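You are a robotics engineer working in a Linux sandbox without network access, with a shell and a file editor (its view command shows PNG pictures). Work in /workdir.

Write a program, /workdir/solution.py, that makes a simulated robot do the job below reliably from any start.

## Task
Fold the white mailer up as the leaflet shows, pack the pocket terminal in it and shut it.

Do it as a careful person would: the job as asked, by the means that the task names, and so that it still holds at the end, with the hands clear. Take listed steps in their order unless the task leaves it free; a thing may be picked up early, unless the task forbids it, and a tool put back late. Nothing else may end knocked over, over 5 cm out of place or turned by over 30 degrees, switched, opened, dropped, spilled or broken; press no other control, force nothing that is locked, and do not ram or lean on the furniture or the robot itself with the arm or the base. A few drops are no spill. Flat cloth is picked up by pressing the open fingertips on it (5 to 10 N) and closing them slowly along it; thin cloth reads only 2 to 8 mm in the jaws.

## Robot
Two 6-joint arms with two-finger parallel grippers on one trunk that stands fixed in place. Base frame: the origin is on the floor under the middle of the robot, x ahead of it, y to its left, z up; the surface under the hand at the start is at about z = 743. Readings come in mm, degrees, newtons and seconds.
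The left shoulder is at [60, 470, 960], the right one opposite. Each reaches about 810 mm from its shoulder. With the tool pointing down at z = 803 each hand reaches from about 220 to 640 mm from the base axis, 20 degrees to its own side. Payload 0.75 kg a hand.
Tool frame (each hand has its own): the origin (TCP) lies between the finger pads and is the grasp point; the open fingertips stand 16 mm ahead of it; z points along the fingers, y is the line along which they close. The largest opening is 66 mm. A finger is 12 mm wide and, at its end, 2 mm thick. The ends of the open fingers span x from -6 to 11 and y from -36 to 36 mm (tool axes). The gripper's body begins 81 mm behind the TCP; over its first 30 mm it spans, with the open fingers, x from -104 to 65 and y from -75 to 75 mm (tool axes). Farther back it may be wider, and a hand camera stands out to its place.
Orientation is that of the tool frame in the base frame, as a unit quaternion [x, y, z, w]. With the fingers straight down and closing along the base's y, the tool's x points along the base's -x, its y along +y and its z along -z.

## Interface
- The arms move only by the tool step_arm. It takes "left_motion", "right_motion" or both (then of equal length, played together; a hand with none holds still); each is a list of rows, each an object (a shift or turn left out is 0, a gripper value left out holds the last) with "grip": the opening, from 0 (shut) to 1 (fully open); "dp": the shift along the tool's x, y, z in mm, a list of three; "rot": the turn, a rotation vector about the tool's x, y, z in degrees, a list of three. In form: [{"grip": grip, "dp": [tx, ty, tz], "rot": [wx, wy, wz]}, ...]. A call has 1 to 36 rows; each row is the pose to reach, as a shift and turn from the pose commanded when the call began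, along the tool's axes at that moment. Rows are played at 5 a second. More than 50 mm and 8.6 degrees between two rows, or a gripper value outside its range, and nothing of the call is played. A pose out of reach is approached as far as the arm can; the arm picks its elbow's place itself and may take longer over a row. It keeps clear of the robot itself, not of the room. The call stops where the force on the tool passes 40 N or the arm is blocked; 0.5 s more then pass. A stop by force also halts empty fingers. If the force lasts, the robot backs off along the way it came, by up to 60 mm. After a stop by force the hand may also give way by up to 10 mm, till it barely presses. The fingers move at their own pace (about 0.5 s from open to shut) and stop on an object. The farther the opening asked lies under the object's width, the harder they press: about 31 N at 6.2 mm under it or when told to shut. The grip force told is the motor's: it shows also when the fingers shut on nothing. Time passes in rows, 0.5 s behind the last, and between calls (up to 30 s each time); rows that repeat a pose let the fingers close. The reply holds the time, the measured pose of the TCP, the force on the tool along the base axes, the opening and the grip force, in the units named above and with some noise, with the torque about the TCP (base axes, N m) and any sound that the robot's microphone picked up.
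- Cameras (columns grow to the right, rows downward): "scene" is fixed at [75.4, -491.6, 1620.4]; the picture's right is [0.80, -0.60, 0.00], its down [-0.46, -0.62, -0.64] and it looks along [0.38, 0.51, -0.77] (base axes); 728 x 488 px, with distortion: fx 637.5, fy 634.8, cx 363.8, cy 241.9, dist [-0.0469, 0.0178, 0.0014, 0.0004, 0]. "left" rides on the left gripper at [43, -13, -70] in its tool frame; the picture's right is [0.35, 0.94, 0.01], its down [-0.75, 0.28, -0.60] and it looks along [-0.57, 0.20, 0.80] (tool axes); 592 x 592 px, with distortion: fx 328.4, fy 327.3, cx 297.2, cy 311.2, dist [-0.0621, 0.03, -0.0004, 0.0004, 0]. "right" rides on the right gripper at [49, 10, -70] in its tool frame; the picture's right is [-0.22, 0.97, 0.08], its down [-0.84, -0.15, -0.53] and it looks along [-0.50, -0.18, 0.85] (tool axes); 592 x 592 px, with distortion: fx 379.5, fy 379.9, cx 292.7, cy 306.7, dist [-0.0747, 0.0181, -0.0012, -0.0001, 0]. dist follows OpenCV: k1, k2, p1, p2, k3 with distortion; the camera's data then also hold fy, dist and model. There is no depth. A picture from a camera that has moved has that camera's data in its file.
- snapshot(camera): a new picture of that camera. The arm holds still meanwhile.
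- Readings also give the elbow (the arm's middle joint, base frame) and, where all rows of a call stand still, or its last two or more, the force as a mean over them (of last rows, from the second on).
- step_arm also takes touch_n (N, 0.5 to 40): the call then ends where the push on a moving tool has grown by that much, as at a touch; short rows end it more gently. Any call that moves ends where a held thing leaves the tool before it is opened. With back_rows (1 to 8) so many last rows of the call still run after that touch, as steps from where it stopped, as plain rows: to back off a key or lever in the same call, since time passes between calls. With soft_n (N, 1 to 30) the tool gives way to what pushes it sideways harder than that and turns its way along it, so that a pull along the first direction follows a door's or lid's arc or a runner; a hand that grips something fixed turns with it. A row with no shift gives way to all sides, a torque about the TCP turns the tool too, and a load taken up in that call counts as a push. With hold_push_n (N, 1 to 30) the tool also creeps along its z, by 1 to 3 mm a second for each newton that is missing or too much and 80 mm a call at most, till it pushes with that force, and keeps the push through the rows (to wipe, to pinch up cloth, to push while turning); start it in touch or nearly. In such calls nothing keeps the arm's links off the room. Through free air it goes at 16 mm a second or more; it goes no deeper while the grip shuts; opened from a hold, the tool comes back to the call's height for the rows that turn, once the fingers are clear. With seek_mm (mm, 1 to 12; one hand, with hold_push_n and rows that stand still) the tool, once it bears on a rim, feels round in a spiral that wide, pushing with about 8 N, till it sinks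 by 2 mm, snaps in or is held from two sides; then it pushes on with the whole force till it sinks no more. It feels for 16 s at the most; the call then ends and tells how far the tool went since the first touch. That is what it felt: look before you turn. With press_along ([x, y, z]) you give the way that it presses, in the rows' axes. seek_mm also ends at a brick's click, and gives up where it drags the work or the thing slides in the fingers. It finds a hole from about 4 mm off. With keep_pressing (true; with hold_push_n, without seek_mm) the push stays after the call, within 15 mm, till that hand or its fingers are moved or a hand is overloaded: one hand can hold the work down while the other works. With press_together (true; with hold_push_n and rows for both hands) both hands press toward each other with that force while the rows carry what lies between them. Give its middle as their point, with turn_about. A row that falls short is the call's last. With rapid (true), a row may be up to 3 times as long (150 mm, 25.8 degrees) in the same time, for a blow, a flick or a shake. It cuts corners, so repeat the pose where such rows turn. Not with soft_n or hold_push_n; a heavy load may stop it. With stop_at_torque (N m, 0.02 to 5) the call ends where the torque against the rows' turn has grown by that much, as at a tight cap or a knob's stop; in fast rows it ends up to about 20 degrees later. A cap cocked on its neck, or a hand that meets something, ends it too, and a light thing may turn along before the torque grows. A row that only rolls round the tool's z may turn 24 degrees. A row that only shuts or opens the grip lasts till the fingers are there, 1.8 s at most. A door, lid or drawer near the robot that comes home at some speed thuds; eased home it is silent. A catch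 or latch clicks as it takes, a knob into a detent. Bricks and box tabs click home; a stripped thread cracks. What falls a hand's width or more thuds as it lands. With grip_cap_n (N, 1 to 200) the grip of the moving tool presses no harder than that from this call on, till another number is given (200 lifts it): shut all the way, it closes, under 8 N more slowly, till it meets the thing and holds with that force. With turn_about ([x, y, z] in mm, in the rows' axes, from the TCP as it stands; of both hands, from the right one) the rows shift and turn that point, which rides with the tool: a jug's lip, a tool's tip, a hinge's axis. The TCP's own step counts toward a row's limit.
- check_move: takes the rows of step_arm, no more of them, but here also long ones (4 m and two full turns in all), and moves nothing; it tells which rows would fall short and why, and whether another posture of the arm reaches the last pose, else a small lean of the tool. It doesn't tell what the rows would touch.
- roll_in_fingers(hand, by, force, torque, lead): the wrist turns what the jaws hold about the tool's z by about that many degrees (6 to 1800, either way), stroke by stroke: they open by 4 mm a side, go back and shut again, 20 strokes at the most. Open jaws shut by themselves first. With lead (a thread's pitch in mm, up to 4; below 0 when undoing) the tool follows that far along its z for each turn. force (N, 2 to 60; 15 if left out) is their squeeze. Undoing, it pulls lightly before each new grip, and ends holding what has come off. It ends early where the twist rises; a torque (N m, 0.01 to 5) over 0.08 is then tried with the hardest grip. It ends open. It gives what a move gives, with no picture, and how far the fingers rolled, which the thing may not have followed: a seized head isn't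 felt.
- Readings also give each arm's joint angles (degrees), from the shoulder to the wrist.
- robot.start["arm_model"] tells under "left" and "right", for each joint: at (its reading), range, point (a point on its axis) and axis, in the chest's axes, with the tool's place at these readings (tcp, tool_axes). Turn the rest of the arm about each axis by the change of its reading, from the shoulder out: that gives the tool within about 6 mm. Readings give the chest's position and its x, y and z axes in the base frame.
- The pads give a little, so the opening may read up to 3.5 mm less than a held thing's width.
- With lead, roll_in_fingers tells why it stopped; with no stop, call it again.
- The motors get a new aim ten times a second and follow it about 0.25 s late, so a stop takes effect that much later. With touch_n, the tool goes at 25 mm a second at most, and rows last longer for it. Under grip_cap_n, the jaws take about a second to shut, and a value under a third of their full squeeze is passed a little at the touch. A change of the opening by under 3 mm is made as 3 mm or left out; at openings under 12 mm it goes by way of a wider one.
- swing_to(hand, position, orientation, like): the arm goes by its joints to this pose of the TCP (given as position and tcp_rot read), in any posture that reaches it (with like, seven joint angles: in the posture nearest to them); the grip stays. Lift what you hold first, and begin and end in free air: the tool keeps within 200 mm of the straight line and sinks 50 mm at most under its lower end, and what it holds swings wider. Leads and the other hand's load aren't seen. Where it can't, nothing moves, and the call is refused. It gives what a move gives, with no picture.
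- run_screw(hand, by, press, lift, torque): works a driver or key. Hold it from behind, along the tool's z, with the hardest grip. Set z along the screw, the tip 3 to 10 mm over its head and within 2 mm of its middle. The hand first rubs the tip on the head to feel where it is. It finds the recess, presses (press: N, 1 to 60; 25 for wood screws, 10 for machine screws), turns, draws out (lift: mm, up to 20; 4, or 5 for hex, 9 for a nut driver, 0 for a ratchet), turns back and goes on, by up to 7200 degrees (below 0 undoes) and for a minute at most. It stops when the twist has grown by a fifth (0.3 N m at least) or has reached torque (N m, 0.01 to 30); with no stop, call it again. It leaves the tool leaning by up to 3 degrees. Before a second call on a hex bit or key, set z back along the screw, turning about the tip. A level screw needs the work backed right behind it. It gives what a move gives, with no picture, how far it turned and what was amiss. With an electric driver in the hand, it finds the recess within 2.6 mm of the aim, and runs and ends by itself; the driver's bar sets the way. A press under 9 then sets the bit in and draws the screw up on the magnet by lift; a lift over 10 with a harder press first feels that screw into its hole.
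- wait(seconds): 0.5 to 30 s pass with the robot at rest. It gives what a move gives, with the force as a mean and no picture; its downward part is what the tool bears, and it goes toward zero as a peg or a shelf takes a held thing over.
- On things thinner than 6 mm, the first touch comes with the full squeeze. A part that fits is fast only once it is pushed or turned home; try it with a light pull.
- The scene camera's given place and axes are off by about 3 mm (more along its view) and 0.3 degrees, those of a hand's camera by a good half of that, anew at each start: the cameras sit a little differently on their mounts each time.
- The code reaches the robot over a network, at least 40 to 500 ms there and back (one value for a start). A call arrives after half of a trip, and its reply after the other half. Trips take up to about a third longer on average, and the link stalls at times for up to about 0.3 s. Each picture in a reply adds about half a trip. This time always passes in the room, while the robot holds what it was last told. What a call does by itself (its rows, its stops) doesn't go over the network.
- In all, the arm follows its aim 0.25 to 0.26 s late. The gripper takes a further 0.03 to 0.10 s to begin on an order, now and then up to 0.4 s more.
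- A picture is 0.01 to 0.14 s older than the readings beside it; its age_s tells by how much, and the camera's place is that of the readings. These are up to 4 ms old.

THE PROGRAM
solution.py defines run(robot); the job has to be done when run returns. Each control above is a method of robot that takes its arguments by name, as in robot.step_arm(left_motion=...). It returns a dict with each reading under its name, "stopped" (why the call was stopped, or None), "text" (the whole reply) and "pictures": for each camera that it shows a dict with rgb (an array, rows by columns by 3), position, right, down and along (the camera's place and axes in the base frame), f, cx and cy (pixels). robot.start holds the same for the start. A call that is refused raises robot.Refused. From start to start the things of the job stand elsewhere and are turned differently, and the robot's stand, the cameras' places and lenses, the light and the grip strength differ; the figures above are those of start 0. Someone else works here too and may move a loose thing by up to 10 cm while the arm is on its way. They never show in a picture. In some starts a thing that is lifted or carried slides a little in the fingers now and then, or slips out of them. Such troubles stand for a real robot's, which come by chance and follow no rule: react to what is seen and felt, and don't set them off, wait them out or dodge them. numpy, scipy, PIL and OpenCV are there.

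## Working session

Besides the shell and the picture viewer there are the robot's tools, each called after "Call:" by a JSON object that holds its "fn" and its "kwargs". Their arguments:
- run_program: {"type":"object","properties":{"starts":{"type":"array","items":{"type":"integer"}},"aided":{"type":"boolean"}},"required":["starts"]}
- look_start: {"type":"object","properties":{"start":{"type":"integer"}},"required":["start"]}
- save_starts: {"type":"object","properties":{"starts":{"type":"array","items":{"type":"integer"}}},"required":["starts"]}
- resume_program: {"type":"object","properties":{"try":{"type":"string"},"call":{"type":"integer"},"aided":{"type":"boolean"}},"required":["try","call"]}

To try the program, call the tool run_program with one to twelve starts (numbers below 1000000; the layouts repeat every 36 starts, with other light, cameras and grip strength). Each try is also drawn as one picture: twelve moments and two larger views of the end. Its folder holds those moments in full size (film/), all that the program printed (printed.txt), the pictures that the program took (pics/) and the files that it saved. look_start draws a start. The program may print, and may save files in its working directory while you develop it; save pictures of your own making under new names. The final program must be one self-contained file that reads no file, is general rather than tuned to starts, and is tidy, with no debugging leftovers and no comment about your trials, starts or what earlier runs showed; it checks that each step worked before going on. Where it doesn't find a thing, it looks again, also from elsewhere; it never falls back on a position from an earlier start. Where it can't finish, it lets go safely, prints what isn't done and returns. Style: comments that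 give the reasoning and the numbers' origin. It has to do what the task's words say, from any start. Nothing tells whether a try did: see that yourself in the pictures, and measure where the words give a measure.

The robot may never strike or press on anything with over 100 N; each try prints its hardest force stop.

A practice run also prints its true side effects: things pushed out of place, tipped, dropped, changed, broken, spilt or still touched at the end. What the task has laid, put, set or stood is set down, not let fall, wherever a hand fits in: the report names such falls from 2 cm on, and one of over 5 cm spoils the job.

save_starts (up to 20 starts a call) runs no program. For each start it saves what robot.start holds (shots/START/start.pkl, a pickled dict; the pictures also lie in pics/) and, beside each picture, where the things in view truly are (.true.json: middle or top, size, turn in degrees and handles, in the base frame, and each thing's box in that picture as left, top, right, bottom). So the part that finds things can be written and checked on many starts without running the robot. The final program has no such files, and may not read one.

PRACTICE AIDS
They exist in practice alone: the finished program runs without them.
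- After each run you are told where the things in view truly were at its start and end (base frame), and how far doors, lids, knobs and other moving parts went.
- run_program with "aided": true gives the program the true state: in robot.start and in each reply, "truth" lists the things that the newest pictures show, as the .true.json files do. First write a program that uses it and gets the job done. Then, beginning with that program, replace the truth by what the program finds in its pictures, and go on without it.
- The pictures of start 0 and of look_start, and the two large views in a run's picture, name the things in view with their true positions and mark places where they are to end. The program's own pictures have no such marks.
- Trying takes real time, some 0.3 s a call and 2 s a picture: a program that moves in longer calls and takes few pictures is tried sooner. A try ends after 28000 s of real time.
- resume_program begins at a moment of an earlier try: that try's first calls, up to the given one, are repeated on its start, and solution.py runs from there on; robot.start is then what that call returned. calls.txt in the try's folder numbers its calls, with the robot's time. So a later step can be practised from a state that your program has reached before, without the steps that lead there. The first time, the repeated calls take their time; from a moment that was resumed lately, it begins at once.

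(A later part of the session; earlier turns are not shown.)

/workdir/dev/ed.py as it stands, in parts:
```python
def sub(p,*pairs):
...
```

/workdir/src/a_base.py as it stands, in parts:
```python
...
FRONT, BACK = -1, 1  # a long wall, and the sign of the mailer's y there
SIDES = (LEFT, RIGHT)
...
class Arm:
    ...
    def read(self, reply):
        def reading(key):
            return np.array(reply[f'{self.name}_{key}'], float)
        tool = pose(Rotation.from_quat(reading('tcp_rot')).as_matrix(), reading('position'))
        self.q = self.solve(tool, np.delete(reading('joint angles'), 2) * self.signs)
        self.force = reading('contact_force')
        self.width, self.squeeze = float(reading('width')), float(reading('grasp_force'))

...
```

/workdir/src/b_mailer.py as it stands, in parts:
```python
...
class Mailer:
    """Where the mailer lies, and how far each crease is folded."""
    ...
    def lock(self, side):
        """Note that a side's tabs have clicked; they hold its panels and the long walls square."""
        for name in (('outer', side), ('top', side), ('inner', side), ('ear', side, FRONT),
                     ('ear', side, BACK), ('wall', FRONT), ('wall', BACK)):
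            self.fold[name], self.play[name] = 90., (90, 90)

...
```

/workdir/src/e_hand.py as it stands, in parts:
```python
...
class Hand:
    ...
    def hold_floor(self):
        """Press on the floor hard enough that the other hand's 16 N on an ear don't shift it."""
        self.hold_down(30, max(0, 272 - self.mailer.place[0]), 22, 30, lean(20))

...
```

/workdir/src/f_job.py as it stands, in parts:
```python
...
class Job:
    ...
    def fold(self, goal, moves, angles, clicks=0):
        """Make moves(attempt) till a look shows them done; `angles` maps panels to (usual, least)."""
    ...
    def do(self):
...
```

```bash
cd /workdir && cat src/c_vision.py src/d_room.py; cat dev/tail.py dev/b.py dev/x.py
```

```text
# ------------------------------------------------------------------------------------ vision

class View:
    """One picture with its camera, and its pixels sorted into card, table and dark things."""

    def __init__(self, picture, arm):
        self.lens, self.arm, self.q = picture, arm, arm.q
        axes = np.array([picture['right'], picture['down'], picture['along']], float).T
        self.mount = inverse(arm.tool(arm.q)) @ pose(Rotation.from_matrix(axes).as_matrix(),
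                                                     picture['position'])
        # White things are always in view, and they are the reddest: they set exposure and cast.
        rgb = cv2.GaussianBlur(np.asarray(picture['rgb'], np.float32), (0, 0), .8)
        red = rgb[..., 0]
        self.rgb = rgb / np.median(rgb[red >= np.percentile(red, 90)], axis=0)
        self.red = self.rgb[..., 0]
        # The table is green to blue, the robot nearly black.
        self.table = self.rgb[..., 1:].max(-1) * .85 - self.red > .07
        self.card = (self.red > .45) & ~self.table
        dark = (~self.card & ~self.table).astype(np.uint8)
        self.dark = cv2.dilate(cv2.erode(dark, disc(3)), disc(7)) > 0
        self.evidence = self.card.astype(np.float32) - self.table

    @cached_property
    def edges(self):
        """For each of eight directions, how near each pixel is to an edge that runs so (0 to 1)."""
        smooth = cv2.GaussianBlur(self.red, (0, 0), .6) * 125  # slopes in thousandths of white
        across, down = cv2.Sobel(smooth, -1, 1, 0), cv2.Sobel(smooth, -1, 0, 1)
        running, reach = atan2(across, -down), 3.5 if self.q is None else 6
        nearness = np.zeros((8, *smooth.shape), np.float32)
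        for slope, worth in ((22, .75), (50, 1)):  # faint edges may be the card's ribs
            found = cv2.Canny(np.int16(across), np.int16(down), slope * .6, slope, L2gradient=True)
            for k, layer in enumerate(nearness):
                others = (found == 0) | (abs(wrap(2 * running - 45 * k)) > 45)
                distance = cv2.distanceTransform(np.uint8(others), cv2.DIST_L2, 3)
                np.maximum(layer, worth * (1 - distance / reach), out=layer)
        return np.moveaxis(nearness, 0, -1)

    def camera(self, error=None):
        """The camera's true pose, given the errors of its arm's readings."""
        error = self.arm.error if error is None else error
        return self.arm.true_tool(self.q, error) @ self.mount @ nudge(error[-6:])

    def pixels(self, points, camera=None):
        """Columns and rows of points; those beside or behind the lens get a pixel far outside."""
        local = apply(inverse(self.camera() if camera is None else camera), points)
        depth = np.maximum(local[..., 2], 1)
        x, y = local[..., 0] / depth, local[..., 1] / depth
        k1, k2, p1, p2, k3 = self.lens['dist']
        r = x * x + y * y
        radial = 1 + r * (k1 + r * (k2 + r * k3))
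        column = self.lens['f'] * (x * radial + 2 * p1 * x * y + p2 * (r + 2 * x * x))
        row = self.lens['fy'] * (y * radial + p1 * (r + 2 * y * y) + 2 * p2 * x * y)
        pixels = np.stack([column + self.lens['cx'], row + self.lens['cy']], -1)
        return np.where(((r < 2.5) & (depth > 1))[..., None], pixels, -999.)

    def from_above(self, image, points):
        """An image of this view, resampled on a grid of points; it is 0 where it has none."""
        return cv2.remap(image.astype(np.float32), self.pixels(points).astype(np.float32), None,
                         cv2.INTER_LINEAR)

    def bare(self, points):
        """Which points of a grid show the table's very tint; other blue things are 0.05 off it."""
        table = self.from_above(cv2.erode(self.table.astype(np.uint8), disc(1)), points) > .99
        if not table.any():
            return table
        rgb = self.from_above(self.rgb, points)
        tint = rgb / (rgb.sum(-1, keepdims=True) + 1e-6)
        return table & (np.linalg.norm(tint - np.median(tint[table], axis=0), axis=-1) < .03)


def disc(radius):
    return cv2.getStructuringElement(cv2.MORPH_ELLIPSE, (2 * radius + 1, 2 * radius + 1))


def lookup(image, pixels, beyond=0, *layer):
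    column, row = np.rint(pixels[..., 0]).astype(int), np.rint(pixels[..., 1]).astype(int)
    inside = (column >= 0) & (row >= 0) & (column < image.shape[1]) & (row < image.shape[0])
    return np.where(inside, image[(row * inside, column * inside, *layer)], beyond)


def best_match(points, scores, yaws):
    """The best of the maps scores(yaw), which lie centred on a grid: score and x, y, yaw."""
    best = (-np.inf, 0, 0, 0)
    for yaw in yaws:
        scored = scores(yaw)
        _, score, _, (column, row) = cv2.minMaxLoc(scored)
        border = (len(points) - len(scored)) // 2
        best = max(best, (score, *points[row + border, column + border, :2], yaw))
    return best[0], vec(*best[1:])


def slide(image, template):
    return cv2.matchTemplate(image, template.astype(np.float32), cv2.TM_CCORR)


def spot_blank(view, table, yaws=range(-180, 180, 5)):
    """The share of the flat blank that fits in one view, and roughly where that is."""
    around = grid(np.arange(-300, 301, 6), np.arange(-300, 301, 6))
    points = grid(np.arange(-150, 1000, 6), np.arange(-700, 850, 6), table)
    image = view.from_above(view.evidence, points)

    def scores(yaw):  # card inside the outline, and table in a band around it
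        distance = off_blank(around @ rot(z=yaw))
        inside, band = distance < 0, (distance > 0) & (distance < 25)
        return slide(image, (inside / inside.sum() - band / band.sum()) / 2)
    return best_match(points, scores, yaws)


# A camera's pose in the flat blank's frame, with the matrix that turns an error of that pose into
# standard deviations; `rest` numbers the place where the blank lay.
Sighting = namedtuple('Sighting', 'view camera whitener rest')


def sight_blank(view, camera, rest):
    """Fit a camera's pose to the flat blank's rim, beginning at a guess; None if it won't fit."""
    rim, outward = EDGE[RIM] + [0, 0, CARD / 2], EDGE_NORMAL[RIM]
    for reach in (40, 24, 12, 6, 3, 3):  # pixels searched to either side of the expected edge
        pixels = view.pixels(rim, camera)
        along = view.pixels(rim + np.cross(outward, (0, 0, 1)), camera) - pixels
        normal = along[:, ::-1] * [1, -1] / (np.linalg.norm(along, axis=1)[:, None] + 1e-9)
        offsets = np.arange(-reach - 1, reach + 1.1, .5)
        line = pixels[:, None] + normal[:, None] * offsets[:, None]
        red = map_coordinates(view.red, [line[..., 1], line[..., 0]], order=1, cval=np.nan)
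        fall = np.nan_to_num(red[:, :-2] - red[:, 2:])
        fall *= lookup(view.table, line[:, 1:-1] + 5 * normal[:, None])
        peak = np.clip(fall.argmax(1), 1, fall.shape[1] - 2)
        before, at, after = (fall[np.arange(len(peak)), peak + k] for k in (-1, 0, 1))
        between = np.clip((before - after) / (before - 2 * at + after - 1e-9) / 2, -1, 1)
        edge = pixels + normal * (offsets[peak + 1] + between / 2)[:, None]
        found = (at > .06) & ~lookup(view.dark, edge, True)
        if found.sum() < 50:
            return None

        def misses(six):
            miss = view.pixels(rim[found], camera @ nudge(six)) - edge[found]
            return np.r_[(miss * normal[found]).sum(1), six * .002 * reach]
        fit = least_squares(misses, np.zeros(6), loss='cauchy', f_scale=reach / 6)
        camera = camera @ nudge(fit.x)
    if (abs(fit.fun) < 1).sum() < .6 * (~lookup(view.dark, pixels, True)).sum():
        return None
    # Half a pixel for the edges, plus the play of the joints that no calibration takes out.
    spread = np.linalg.inv(fit.jac.T @ fit.jac) * .5 ** 2 + np.diag([.1 ** 2] * 3 + [.4 ** 2] * 3)
    return Sighting(view, camera, np.linalg.inv(np.linalg.cholesky(spread)), rest)


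def calibrate(arms, sightings, table):
    """Fit the arms' errors to all sightings; gives the blank's last place and the table's height.

    The readings are off by several degrees, which is 10 to 20 mm at the fingertips. The blank is
    a large flat target of known shape, so a few views in different postures bring that to 1 mm.
    """
    places = {s.rest: place_of(s.view.camera() @ inverse(s.camera)) for s in sightings}
    guess = [arm.error for arm in arms] + list(places.values()) + [[table]]
    cuts = np.cumsum([len(part) for part in guess])

    def misses(values):
        parts = dict(zip(arms + list(places), np.split(values, cuts)))
        return np.concatenate(
            [parts[arm] / arm.ERROR_SIZE for arm in arms]
            + [s.whitener @ difference(planar(*parts[s.rest], values[-1]) @ s.camera,
                                       s.view.camera(parts[s.view.arm])) for s in sightings])

    fit = least_squares(misses, np.concatenate(guess), x_scale='jac', ftol=1e-3)
    if abs(fit.fun).max() > 12:
        raise Setback('the views of the blank disagree')
    for arm, error in zip(arms, np.split(fit.x, cuts)):
        arm.error = error
    return fit.x[-4:-1], fit.x[-1]


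def crowding(pixels, lengths, reach=8.):
    """How many edges run through each of these pixels; each stands for a piece of that length."""
    pairs = KDTree(pixels).query_pairs(reach, output_type='ndarray')
    this, other = np.r_[pairs, pairs[:, ::-1]].T
    overlap = 1 - np.linalg.norm(pixels[this] - pixels[other], axis=1) / reach
    return np.maximum((lengths + np.bincount(this, overlap * lengths[other], len(pixels))) / reach, 1)


def agreement(mailer, views, places, fold):
    """How well the mailer so folded fits the views, at each place: in all, and for its length.

    An edge in plain sight gains where the picture has one like it, and loses where it has none;
    edges that fall together count as one. A face loses under the table, or where table shows.
    """
    frames, places = mailer.panel_frames(fold), np.atleast_2d(places)
    middle = planar(*places.mean(0), mailer.table)
    edge, face = folded(frames, EDGE, EDGE_PANEL), folded(frames, FACE, FACE_PANEL)
    onward = folded(frames, EDGE + np.cross(EDGE_NORMAL, (0, 0, EDGE_SPACING)), EDGE_PANEL)
    shows = ~EDGE_IS_CREASE | (abs(vec(0, *fold.values()))[EDGE_PANEL] > 25)
    matched, length, bare = 0, 1, 3 * (face[:, 2] < -3).sum()
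    for view in views:
        camera = view.camera()
        local = inverse(middle) @ camera
        seen = shows & unhidden(frames, edge, local[:3, 3])
        here = view.pixels(edge[seen], local)
        across, down = (view.pixels(onward[seen], local) - here).T
        direction, piece = np.rint(atan2(down, across) / 22.5).astype(int) % 8, np.hypot(across, down)
        edges, faces = (view.pixels(placed(places, points, mailer.table), camera)
                        for points in (edge[seen], face[::2]))
        weight = (np.minimum(piece / EDGE_SPACING, 1) / crowding(here, piece)
                  * ~lookup(view.dark, edges, True))
        matched = matched + (weight * lookup(view.edges, edges, 0, direction)).sum(1)
        length, bare = length + weight.sum(1), bare + lookup(view.table, faces).sum(1)
    return matched - .35 * length - bare, matched / length


def track(mailer, views, expected):
    """Fit the mailer's place and folds to the views, and tell whether they fit well.

    `expected` holds the angles that some creases have if the last moves did what they should.
    """
    def slid(place, fold, *rounds):
        for step, count in rounds:  # a turn of 0.4 degrees moves the outer panels by 1 mm
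            steps = np.array(list(product(range(-count, count + 1), repeat=3))) * step * (1, 1, .4)
            parts = np.array_split(place + steps, 1 + len(steps) // 400)
            scores = np.concatenate([agreement(mailer, views, part, fold)[0] for part in parts])
            place = place + steps[scores.argmax()]
        return place

    def bent(place, fold, name, angles):  # a crease keeps its angle unless the views speak against it
        def merit(trial):
            return agreement(mailer, views, place, trial)[0][0] - .4 * abs(trial[name] - fold[name]) ** .5
        return max(({**fold, name: angle} for angle in
                    np.unique(np.clip((fold[name], *angles), *mailer.play[name]))), key=merit)

    def first_fit(share, rounds):
        fold = {name: angle + share * (expected.get(name, angle) - angle)
                for name, angle in mailer.fold.items()}
        place = slid(mailer.place, fold, *rounds, (2, 2))
        for name in expected:
            fold = bent(place, fold, name, np.arange(*mailer.play[name], 4))
        return agreement(mailer, views, place, fold)[0][0], place, fold

    mailer.play = {**dict.fromkeys(expected, (0, 115)), **mailer.play}
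    loose = [name for name in mailer.fold if np.ptp(mailer.play.get(name, 0))]
    # Close by first, then as far as someone else may have moved it.
    for rounds, least in (([(4, 4)], .66), ([(9, 13), (4, 2)], .55)):
        _, place, fold = max((first_fit(share, rounds) for share in (1, .5, 0)[:1 + 2 * bool(expected)]),
                             key=itemgetter(0))
        for changes in (np.arange(-48, 33, 5), (-3, -2, -1, 1, 2, 3)):
            for name in loose:
                fold = bent(place, fold, name, fold[name] + vec(*changes))
            place = slid(place, fold, (1.2, 2), (.4, 2))
        if agreement(mailer, views, place, fold)[1][0] > least:
            mailer.place, mailer.fold = place, fold
            return True
    return False


TERMINAL = vec(140, 58, 27)  # length, width, height


def off_terminal(place, points):
    """How far points lie outside of the footprint of a terminal at this place."""
    return (abs(apply(inverse(planar(*place)), points)[..., :2]) - TERMINAL[:2] / 2).max(-1)


def terminal_face(points):
    """The terminal's face as brightness: white with a dark screen and five rows of three keys."""
    def block(x, y, half_x, half_y):
        return np.clip(.5 - np.maximum(abs(x) - half_x, abs(y) - half_y) / 2, 0, 1)
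    x, y = points[..., 0], points[..., 1]
    row, column = np.clip(np.rint((x + 34.7) / 12.15), -2, 2), np.clip(np.rint(y / 15.5), -1, 1)
    return (.4 + .6 * block(x, y, *TERMINAL[:2] / 2) - .85 * block(x - 27, y, 27, 23.5)
            - .7 * block(x + 34.7 - 12.15 * row, y - 15.5 * column, 4.3, 6.5))


def spot_terminal(view, table):
    """How well the terminal's face correlates with a view (1 at best), and its x, y and yaw."""
    def search(xs, ys, yaws, rise=0.):
        span = np.arange(-78, 78.1, xs[1] - xs[0])
        points, around = grid(xs, ys, table + TERMINAL[2] + rise), grid(span, span)
        shown = np.float32(view.from_above(np.ones_like(view.red), points) > .99)
        image = view.from_above(view.rgb.min(-1) - .4, points) * shown

        def scores(yaw):  # only the part of the face that is in the picture counts
            local = around @ rot(z=yaw)
            inside = (abs(local[..., :2]) < TERMINAL[:2] / 2).all(-1)
            weights = inside - .8 * (abs(local - (27, 0, 0)) < (25, 21, 1)).all(-1)  # the screen glares
< truncated lines 282-307 >
... place on the table is from anything that has to stay untouched."""

    CELL = 4.
    CELLS = grid(np.arange(100, 900, CELL), np.arange(-700, 700, CELL))

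    def __init__(self, views, mailer, terminal):
        free = np.any([view.bare(self.CELLS + [0, 0, mailer.table]) for view in views], axis=0)
        free |= off_blank(apply(inverse(mailer.frame), self.CELLS)) < 8
        free |= off_terminal(terminal, self.CELLS) < 25  # with the table that it hides
        free = cv2.medianBlur(free.astype(np.uint8), 3)
        self.distance = self.CELL * (cv2.distanceTransform(free, cv2.DIST_L2, 5)
                                     - cv2.distanceTransform(1 - free, cv2.DIST_L2, 5))

    def clearance(self, points):
        return lookup(self.distance, (points - self.CELLS[0, 0]) / self.CELL, -99.)

    def work_place(self):
        """The place on the work line that is far enough from the platform and the table's edge."""
        ears = grid((-155, 155), (-76,)).reshape(-1, 3)  # a finger presses on the table there
        places = np.array([(x, WORK_Y, WORK_YAW) for x in range(362, 388, 5)])
        return places[np.minimum(self.clearance(placed(places, ears)).min(1), 10).argmax()]

    def parking_places(self, terminal, mailer, work):
        """Places where the terminal is out of the way, the best first; none if it already is."""
        places = np.array([terminal, *product(range(260, 641, 15), range(-480, 601, 15),
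                                              range(0, 180, 30))])
        jaws = placed(places, grid((-20, 20), (-45, 45)).reshape(-1, 3))
        body = placed(places, grid(np.linspace(-70, 70, 7), (-29, 0, 29)).reshape(-1, 3))
        x, y, _ = np.moveaxis(apply(inverse(planar(*work)), body), -1, 0)
        # Leaning hands sweep low to 340 mm beside the floor's middle, but not right of the lid.
        off_work = np.maximum(abs(x) - 340, np.minimum(x - 190, y - 100))
        off_mailer = off_blank(apply(inverse(mailer.frame), body))
        margin = np.hstack([self.clearance(jaws), self.clearance(body), off_work,
                            off_mailer - 10]).min(1)
        if margin[0] > 0:
            return []
        merit = np.minimum(margin, 25) - .03 * np.linalg.norm(places[:, :2] - terminal[:2], axis=1)
        if margin.max() <= 0:
            raise Setback('there is no room for the terminal')
        return [places[k] for k in np.argsort(-merit) if margin[k] > 0]


# One fingertip pushes the flat blank at `point` of its rim, where `inward` is the rim's normal;
# `path` holds the places that the blank passes, in the frame of the place where it began.
Push = namedtuple('Push', 'point inward path')


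def list_pushes(step=12., steps=12):
    """Pushes on the straight parts of the rim, square to it and 20 degrees to either side.

    Friction is spread evenly under the blank. So the middle of its area moves along the force, and
    it turns by the force's moment over the squared radius of gyration.
    """
    middle = FACE.mean(0) * [1, 1, 0]
    gyration = FACE[:, :2].var(0).sum()
    contacts = ((145.4, -76, 180), (203.5, 0, 180), (145.4, 76, 180), (132, 177, 180),
                (110, 205.3, -110), (182, 52.3, -93), (182, -52.3, 93), (55, -107.5, 90))
    pushes = []
    for (x, y, normal), side, slant in product(contacts, SIDES, (-20, 0, 20)):
        point, inward = vec(x * side, y, 0), vec(cos(normal) * side, sin(normal), 0)
        force = rot(z=slant) @ inward
        spin = np.cross(point - middle, force) / gyration
        scale = step / np.linalg.norm(force + np.cross(spin, point - middle))
        motion = shift(*middle + force * scale) @ pose(rot(*np.degrees(spin * scale))) @ shift(*-middle)
        pushes.append(Push(point, inward, np.array(
            [place_of(np.linalg.matrix_power(motion, k)) for k in range(steps + 1)])))
    return pushes


PUSHES = list_pushes()
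FOOTPRINT = EDGE[RIM][::4]


def off_line(places):
    """How far (mm) places of the flat blank are from those at which the folding can begin."""
    x, y, yaw = np.moveaxis(places, -1, 0)
    return np.linalg.norm(np.maximum([260 - x, abs(y - WORK_Y) - 10,
                                      2.5 * (abs(wrap(yaw - WORK_YAW)) - 2)], 0), axis=0)


def plan_push(room, place, terminal, shoulders, failed):
    """The first of up to four pushes that bring the blank to its line: side, push and places."""
    def leeway(points):
        return np.minimum(room.clearance(points), off_terminal(terminal, points)).min(-1)

    def blank_leeway(places):  # its front may overhang the table's edge, but not its floor
        rim, middle = placed(places, FOOTPRINT), placed(places, np.zeros((1, 3)))
        return np.minimum.reduce([room.clearance(np.maximum(rim, middle - (0, 999, 0))).min(1),
                                  room.clearance(middle[:, 0]) - 65,
                                  off_terminal(terminal, rim).min(1)])

    least = min(blank_leeway(place)[0] - 1, 12)
    places, firsts, best = place[None], [None], (off_line(place), None)
    for count in range(4):
        options = []
        for push in PUSHES:
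            if count == 0 and any(push is other for other in failed):
                continue
            paths = placed(places, push.path)
            paths[..., 2] += places[:, 2:]
            flat = paths.reshape(-1, 3)
            # Under the fingertip as it lands, the wrist, and the two ends of the fingers' rail.
            hand = placed(flat, push.point + np.outer((-10, 10, -60, 105), push.inward))
            reach = np.linalg.norm(hand[:, 1, None, :2] - shoulders[:, :2], axis=-1)
            reach = reach.reshape(len(places), -1, 2)
            sides = reach[:, 3].argmin(-1)
            fine = ((blank_leeway(flat) >= least) & (leeway(hand[:, :1]) > 15)
                    & (hand[:, 2:, 0].min(1) > PLATFORM_FRONT + 30)).reshape(len(places), -1)
            fine = np.logical_and.accumulate(fine & (reach[range(len(places)), :, sides] < 580), 1)
            misses = off_line(paths)
            options += [(misses[k, n], paths[k, n],
                         firsts[k] or (SIDES[sides[k]], push, paths[k, 1:n + 1]))
                        for k, n in zip(*np.nonzero(fine)) if n]
        # Keep the best one of each kind of outcome, so that detours stay in the race.
        kinds = {}
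        for option in sorted(options, key=lambda option: option[0]):
            kinds.setdefault(tuple(np.rint(option[1] / (20, 20, 8))), option)
        if not kinds:
            break
        misses, places, firsts = zip(*list(kinds.values())[:120])
        places = np.array(places)
        if misses[0] + 5 * count < best[0]:
            best = misses[0] + 5 * count, firsts[0]
    if best[1] is None:
        raise Setback('no push brings the blank nearer to the middle')
    return best[1]

# ================================================================= dev tail
import pickle, io, time, traceback
np.set_printoptions(precision=1, suppress=True, linewidth=200)
class _P(pickle.Pickler):
    def persistent_id(s,o):
        if isinstance(o,type) and globals().get(o.__name__) is o and o.__module__==Job.__module__: return o.__name__
        if isinstance(o,View): return 'None'
        if o is _ROBOT[0] and o is not None: return 'ROBOT'
class _U(pickle.Unpickler):
    def persistent_load(s,k): return None if k=='None' else _ROBOT[0] if k=='ROBOT' else globals()[k]
_ROBOT=[None];LOG=[];J=[None];TRUTH={}
def _dumps(o): f=io.BytesIO();_P(f).dump(o);return f.getvalue()
def _loads(b): return _U(io.BytesIO(b)).load()
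_call=Rig.call
def _logged(self,control,**a):
    r=_call(self,control,**a);k=dict(r)
    k['pictures']={c:{**p,'rgb':cv2.imencode('.jpg',np.asarray(p['rgb']),[cv2.IMWRITE_JPEG_QUALITY,96,cv2.IMWRITE_JPEG_SAMPLING_FACTOR,cv2.IMWRITE_JPEG_SAMPLING_FACTOR_444])[1]} for c,p in r.get('pictures',{}).items()}
    if k['pictures']:
        for t in r.get('truth',[]): TRUTH[t['name'].replace('white mailer ','')]=dict(t,n=len(LOG))
    LOG.append(dict(control=control,r=k,state=_dumps(J[0]),where=[f.name for f in traceback.extract_stack()[-9:-1]]))
    extra=[l for l in r['text'].split('\n') if not l.startswith(('time_s','left_','right_','chest','taken','stops so far','stopped in','left joints','right joints'))]
    if extra: print('  !!',len(LOG),extra)
    return r
Rig.call=_logged
_heed=Rig.heed_stop
def _heed2(self,arm,reply):
    if LOG: LOG[-1]['state']=_dumps(J[0])
    return _heed(self,arm,reply)
Hand.rise=0.
Rig.heed_stop=_heed2
def tname(n):
    S={-1:'left',1:'right'};E={-1:'front',1:'back'}
    if n=='lid': return 'lid'
    if n=='flap': return 'tuck flap'
    return {'wall':lambda:E[n[1]]+' wall','outer':lambda:S[n[1]]+' outer wall','top':lambda:S[n[1]]+' wall top','inner':lambda:S[n[1]]+' inner wall','wing':lambda:S[n[1]]+' lid wing','ear':lambda:S[n[1]]+' '+E[n[2]]+' ear'}[n[0]]()
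def abbr(n): return ''.join(w[0] for w in tname(n).split()).upper()
def folds(f): return ' '.join(f'{abbr(n)}={a:.0f}' for n,a in f.items() if abs(a)>1.5)
def true_folds(T=TRUTH): return {n:T[tname(n)]['now'] for n in NAMES[1:] if tname(n) in T}
def true_place(T=TRUTH):
    m=T['white mailer'];return vec(*m['centre'][:2],m['yaw'])
OFFSET=[None]
_track=globals().get('track')
def track(m,views,expected):
    "real tracker, compared with the truth; the truth takes over where AID is set"
    ok=_track(m,views,expected) if _track else True
    j=J[0];n0=[i for i,l in enumerate(LOG) if l['r']['pictures']][-len(views)]
    T={k:v for k,v in TRUTH.items() if v['n']>=n0};tf=true_folds(T)
    p=fine_place(T)+getattr(j,'offset',0) if 'white mailer' in T else m.place
    bad={n:a for n,a in tf.items() if abs(a-m.fold[n])>7 and (abs(a-BAD.get(n,999))>3 or abs(m.fold[n]-LAST.get(n,0))>4.5)};BAD.update(bad)
    print(len(LOG),'T',np.round(m.place).astype(int),'q%.0f'%(100*agreement(m,views,m.place,m.fold)[1][0]),*([m.place-p] if abs(m.place-p).max()>2 else []),' '.join(f'{abbr(n)}={a:.0f}'+(f'({tf[n]:.0f})' if n in bad else '') for n,a in m.fold.items() if abs(a-LAST.get(n,0))>4.5 or n in bad),'LOST'*(not ok),'TILT'*(T.get('white mailer',{}).get('tilt',0)>3))
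    LAST.update({n:a for n,a in m.fold.items() if abs(a-LAST.get(n,0))>4.5})
    if AID: m.place=p;m.fold.update({**({} if _track else expected),**tf});return True
    return ok
_look=Job.look
def look(j,e=None): j.expected=e or {};return _look(j,e)
Job.look=look
LAST={};BAD={};AID=False
def fine_place(T):
    p=true_place(T);Y=[p[2]]
    for n,d in(('left outer wall',-90),('back wall',0)):
        if n in T: a=T[n]['axis'];Y.append(wrap(atan2(a[1],a[0])+d))
    return vec(*p[:2],np.mean(Y))
_cal=Job.calibrate_on_blank
def _calib(j,postures):
    v=_cal(j,postures)
    if 'white mailer' in TRUTH: j.offset=(j.mailer.place-fine_place(TRUTH))*[1,1,0];print(len(LOG),'cal',j.mailer.place,j.offset[:2],'%.1f'%(j.mailer.table-TRUTH['white mailer']['foot_top_z'][0]),len(j.sightings))
    return v
Job.calibrate_on_blank=_calib
def sh(j,s,tag=''):
    a=j.rig.arms[s];B=inverse(j.mailer.frame)
    print(len(LOG),tag,a.name[0],'aim',(B@a.aim.pose)[:3,3],'err',(B@a.tip())[:3,3]-(B@a.aim.pose)[:3,3],'F',np.round(B[:3,:3]@a.force),'w',a.width)
def tr(j,*cams,tag=''):
    n0=len(LOG)
    for c in cams or ('scene',): j.rig.call('snapshot',camera={-1:'left',1:'right'}.get(c,c))
    p=true_place();m=TRUTH['white mailer']
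    print(len(LOG),' t',tag,apply(inverse(j.mailer.frame),m['centre']+getattr(j,'offset',0)),'%.0f'%wrap(p[2]-j.mailer.place[2]),'tilt',m['tilt'],' '.join(f'{abbr(n)}={a:.0f}'+'?'*(TRUTH[tname(n)]['n']<n0) for n,a in true_folds().items() if abs(a)>1.5))
_print=print
def print(*a):
    import re
    _print(re.sub(r'stopped in row (\d+).*limit at (\d+) N.*',r'row \1 \2N',' '.join(map(str,a))))
def run(robot):
    _ROBOT[0]=robot;t0=time.process_time()
    J[0]=j=_loads(STATE) if 'STATE' in globals() else Job(robot)
    for t in robot.start.get('truth',[]): TRUTH[t['name'].replace('white mailer ','')]=dict(t,n=-1)
    try: main(j)
    except Unfinished as e: print(len(LOG),'UNFINISHED',e)
    except Exception: print(traceback.format_exc()[-700:])
    finally: pickle.dump(LOG,open('log.pkl','wb'));print('cpu %.0f'%(time.process_time()-t0))
def steps(j,first=0,last=99):
    "run the numbered top-level steps of Job.do"
    att=Job.attempt;k=[-1]
    def attempt(self,goal,step,*a):
        k[0]+=1;self.stage=k[0]
        if first<=k[0]<=last:
            Job.attempt=att
            try: att(self,goal,step,*a)
            finally: Job.attempt=attempt
    Job.attempt=attempt;j.do();Job.attempt=att
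def now(j,*names,cams=('scene','left','right')):
    n0=len(LOG)
    for c in cams: j.rig.call('snapshot',camera=c)
    return ' '.join(f'{abbr(n)}={a:.0f}'+'?'*(TRUTH[tname(n)]['n']<n0) for n,a in true_folds().items() if abbr(n) in names)+' '+str(np.round(true_place()+j.offset-j.mailer.place).astype(int))
def spy(j,*names,at=('wait',),within=None):
    "print true angles after the given controls"
    c=Rig.call
    def call(self,control,**a):
        r=c(self,control,**a)
        if control in at and (not within or set(within)&set(LOG[-1]['where'])):
            B=inverse(j.mailer.frame)
            print(len(LOG),'  ',now(j,*names),*[x for a in self.arms.values() for x in(a.name[0],np.round((B@a.tip())[:3,3]-(B@a.aim.pose)[:3,3]).astype(int),np.round(B[:3,:3]@a.force).astype(int),'w%.0f'%a.width)])
        return r
    Rig.call=call
def stepwise(j,*names,within,cams=('scene','left','right')):
    "play every aim in a call of its own and print true angles"
    m=Rig.move
    def move(self,arm,aims):
        if not set(within)&{f.name for f in traceback.extract_stack()}: return m(self,arm,aims)
        for a in aims:
            m(self,arm,[a._replace(rows=max(1,a.rows))]);B=inverse(j.mailer.frame)
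            print(len(LOG),arm.name[0],np.round((B@a.pose)[:3,3]).astype(int),np.round((B@arm.tip())[:3,3]-(B@a.pose)[:3,3]).astype(int),'F',np.round(B[:3,:3]@arm.force).astype(int),'w%.0f'%arm.width,now(j,*names,cams=cams))
    Rig.move=move
_le=Hand.lift_ear
def _lift(h,e): _le(h,e);print(len(LOG),'rise',h.side,'%.1f'%h.rise)
Hand.lift_ear=_lift
# b.py exp [try-prefix log-number]: build solution.py = src + dev tail + experiment;  b.py final: src only
import sys,glob,pickle
s=''.join(open(f).read() for f in sorted(glob.glob('/workdir/src/*.py')))
if sys.argv[1]!='final': s+=open('/workdir/dev/tail.py').read()+''.join(open(f'/workdir/dev/{e}.py').read() for e in sys.argv[1].split('+'))
if len(sys.argv)>2:
    d=sorted(glob.glob(f'/workdir/runs/{sys.argv[2]}*'))[0];log=pickle.load(open(d+'/log.pkl','rb'));k=int(sys.argv[3]) or len(log)
    last=int(open(d+'/calls.txt').read().strip().split('\n')[-1].split()[0])
    s+=f'\nSTATE={log[k-1]["state"]!r}\n';print(d,'call',k+last-len(log))
open('/workdir/solution.py','w').write(s);compile(s,'s','exec')
def main(j):
    j.look()
    j.work_place+=(0,25,0)
    steps(j,4,4)
    j.work_place-=(0,25,0)
    steps(j,5,8)
```

Call:
{"fn": "resume_program", "kwargs": {"try": "078_start12", "call": 124, "aided": true}}

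```text
start 12: the program ran to its end; ended at 565 s after 185 calls; force stops 0; side effects: none; picture: runs/080_start12/film.png
truly, at the start (base frame, mm): white mailer middle [397.0, 233.0, 731.0], turned -96.0 degrees; pocket terminal middle [550.0, -153.0, 744.0], turned -24.0 degrees; white mailer inside top [401.0, 233.0, 732.0], turned -96.0 degrees; white mailer right inner wall middle [378.0, 56.0, 731.0], turned to 0.0 degrees (shut 90.0, open 0.0); white mailer right wall top middle [381.0, 84.0, 731.0], turned to 0.0 degrees (shut 90.0, open 0.0); white mailer right outer wall middle [384.0, 112.0, 731.0], turned to 0.0 degrees (shut 90.0, open 0.0); white mailer right front ear middle [304.0, 124.0, 731.0], turned to -0.0 degrees (shut 90.0, open 0.0); white mailer right back ear middle [464.0, 107.0, 731.0], turned to 0.0 degrees (shut 90.0, open 0.0); white mailer left wall top middle [413.0, 382.0, 731.0], turned to 0.0 degrees (shut 90.0, open 0.0); white mailer left outer wall middle [410.0, 354.0, 731.0], turned to -0.0 degrees (shut 90.0, open 0.0); white mailer left inner wall middle [416.0, 410.0, 731.0], turned to 0.0 degrees (shut 90.0, open 0.0); white mailer left front ear middle [329.0, 359.0, 731.0], turned to -0.0 degrees (shut 90.0, open 0.0); white mailer left back ear middle [489.0, 342.0, 731.0], turned to 0.0 degrees (shut 90.0, open 0.0); white mailer right lid wing middle [549.0, 109.0, 731.0], turned to 0.0 degrees (shut 90.0, open 0.0); white mailer front wall middle [315.0, 242.0, 731.0], turned to 0.0 degrees (shut 90.0, open 0.0); white mailer back wall middle [478.0, 224.0, 731.0], turned to -0.0 degrees (shut 90.0, open 0.0)
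truly, at the end (base frame, mm): white mailer middle [372.0, 102.0, 731.0], turned -87.0 degrees; pocket terminal middle [559.0, -227.0, 744.0], turned 1.0 degrees; white mailer inside top [376.0, 102.0, 732.0], turned -87.0 degrees; white mailer left lid wing middle [496.0, 215.0, 811.0], turned to 0.6 degrees (shut 90.0, open 0.0); white mailer left inner wall middle [362.0, 280.0, 733.0], turned to -0.0 degrees (shut 90.0, open 0.0); white mailer left wall top middle [364.0, 252.0, 732.0], turned to 1.2 degrees (shut 90.0, open 0.0); stripe reader middle [436.0, -371.0, 735.0], turned -37.0 degrees; white mailer left back ear middle [431.0, 221.0, 756.0], turned to 23.2 degrees (shut 90.0, open 0.0); white mailer left outer wall middle [365.0, 223.0, 732.0], turned to 0.4 degrees (shut 90.0, open 0.0); white mailer left front ear middle [285.0, 215.0, 732.0], turned to 0.5 degrees (shut 90.0, open 0.0); aerial frame middle [452.0, -446.0, 736.0], turned -78.0 degrees; round speaker middle [500.0, -319.0, 735.0], turned -125.0 degrees; white mailer tuck flap middle [553.0, 111.0, 867.0], turned to -0.0 degrees (shut 90.0, open 0.0); white mailer lid middle [500.0, 108.0, 810.0], turned to 0.7 degrees (shut 90.0, open 0.0); white mailer back wall middle [445.0, 105.0, 750.0], turned to 46.7 degrees (shut 90.0, open 0.0); white mailer front wall middle [290.0, 97.0, 732.0], turned to 0.0 degrees (shut 90.0, open 0.0)
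truly, parts that move: white mailer right inner wall turns from 90 (shut) to 0 (open) degrees: 0 at the start, 0 to 0 on the way, -0 at the end; white mailer right wall top turns from 90 (shut) to 0 (open) degrees: 0 at the start, 0 to 0 on the way, -0 at the end; white mailer right outer wall turns from 90 (shut) to 0 (open) degrees: 0 at the start, 0 to 0.3 on the way, 0.1 at the end; white mailer right front ear turns from 90 (shut) to 0 (open) degrees: -0 at the start, -0 to 0.3 on the way, 0.3 at the end; white mailer right back ear turns from 90 (shut) to 0 (open) degrees: 0 at the start, 0 to 0 on the way, 0 at the end; white mailer left wall top turns from 90 (shut) to 0 (open) degrees: 0 at the start, 0 to 1.3 on the way, 1.2 at the end; white mailer left outer wall turns from 90 (shut) to 0 (open) degrees: -0 at the start, -0 to 0.5 on the way, 0.4 at the end; white mailer left inner wall turns from 90 (shut) to 0 (open) degrees: 0 at the start, 0 to 0 on the way, -0 at the end
3 T [423  57 -90] q71 LFE=10(0) LBE=37(59) RFE=7  
19 T [370 101 -87] q79 BW=48 LFE=2 LBE=23 RFE=1  
raising the long walls: the left hand has missed the card
30 T [370 101 -87] q20 FW=90 BW=90 LOW=90(0) LWT=90(1) LIW=90(-0) LFE=90(0) LBE=90(23) ROW=90(0) RWT=90(-0) RIW=90(-0) RFE=90(0) RBE=90(0) LOST 
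41 T [370 101 -87] q21 FW=90(0) BW=90(47) LOST 
46 T [370 101 -87] q22  LOST 
57 T [370 101 -87] q21  LOST 
raising the long walls: the mailer does not show clearly
62 T [370 101 -87] q21  LOST 
73 T [370 101 -87] q21  LOST 
78 T [370 101 -87] q20  LOST 
89 T [370 101 -87] q21  LOST 
raising the long walls: the mailer does not show clearly
94 T [370 101 -87] q20  LOST 
105 T [370 101 -87] q21  LOST 
110 T [370 101 -87] q20  LOST 
121 T [370 101 -87] q21  LOST 
raising the long walls: the mailer does not show clearly
126 T [370 101 -87] q21  LOST 
137 T [370 101 -87] q21  LOST 
142 T [370 101 -87] q21  LOST 
153 T [370 101 -87] q21  LOST 
raising the long walls: the mailer does not show clearly
158 T [370 101 -87] q20  LOST 
169 T [370 101 -87] q21  LOST 
174 T [370 101 -87] q20  LOST 
185 T [370 101 -87] q21  LOST 
raising the long walls: the mailer does not show clearly
185 UNFINISHED raising the long walls
cpu 186
```

```bash
cd /workdir/dev && python - <<'E'
s=open('tail.py').read()
s=s.replace("""    Job.attempt=attempt;j.do();Job.attempt=att""","""    lock=Mailer.lock;Mailer.lock=lambda m,s: lock(m,s) if first<=k[0]<=last else None
    Job.attempt=attempt;j.do();Job.attempt=att;Mailer.lock=lock""")
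open('tail.py','w').write(s)
E
cat ed.py; sed -n 280,296p ../src/c_vision.py; sed -n 1,12p ../src/d_room.py
```

```text
def sub(p,*pairs):
    import glob
    p=p if '/' in p else glob.glob(f'/workdir/src/{p}*')[0];s=open(p).read()
    for a,b in pairs:
        if isinstance(a,tuple):
            assert s.count(a[0])==1,(a,s.count(a[0]));i=s.index(a[0]);k=s.index(a[1],i+1) if a[1] else len(s);s=s[:i]+b+s[k:]
        else:
            assert s.count(a)==1,(a,s.count(a));s=s.replace(a,b)
    open(p,'w').write(s)
            inside = (abs(local[..., :2]) < TERMINAL[:2] / 2).all(-1)
            weights = inside - .8 * (abs(local - (27, 0, 0)) < (25, 21, 1)).all(-1)  # the screen glares
            face, weights = terminal_face(local), weights / weights.sum()
            share = np.maximum(slide(shown, weights), .01)

            def mean(picture, pattern=1.):
                return slide(picture, pattern * weights) / share
            seen, drawn = mean(image), mean(shown, face)
            # The floor under the picture's variance keeps plain surfaces from matching.
            spread = (mean(image ** 2) - seen ** 2 + .08 ** 2) * (mean(shown, face ** 2) - drawn ** 2)
            return (share > .65) * (mean(image, face) - seen * drawn) / np.sqrt(abs(spread) + 1e-6)
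        return best_match(points, scores, yaws)

    _, (x, y, yaw) = search(np.arange(100, 850, 3.), np.arange(-650, 700, 3.), range(-180, 180, 6))
    span = np.arange(-86., 87)  # from close by, a few mm in the camera's height spoil the match
    return max((search(x + span, y + span, yaw + np.arange(-4, 5), rise) for rise in range(-9, 10, 3)),
               key=itemgetter(0))


# ------------------------------------------------------------------------- room on the table

# Both hands reach all sides of the mailer only near the robot's middle line. The left hand does
# the work behind the back wall, so the mailer lies a little to the left and turns its back that way.
WORK_Y, WORK_YAW = 55., -88.


class Room:
    """A map of how far each place on the table is from anything that has to stay untouched."""
```

```bash
cd /workdir/dev && python - <<'E'
from ed import sub
sub('f',("                moves(attempt)\n","                moves(min(attempt, 3))\n"),
("side = end if attempt % 3 == 2 else -end","side = end if attempt == 2 else -end"),
("""        self.sightings = []
""","""        self.sightings = []
        self.lifted_ears = {FRONT: set(), BACK: set()}
"""),
("""        holder.hold_floor()
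""","""        self.lifted_ears[end].add(side)
        holder.hold_floor()
"""),
(("        lifted = max(SIDES","        self.fold('standing the front"),"""        for side in self.lifted_ears[FRONT]:
            self.fold('straightening the lifted ear', partial(self.straighten_front_ear, side),
                      {('ear', side, FRONT): (-6, 4), ('wall', FRONT): (60, 35)})
"""))
E
echo 'def main(j): steps(j)' > x.py; python b.py x
```

```text
(no output)
```

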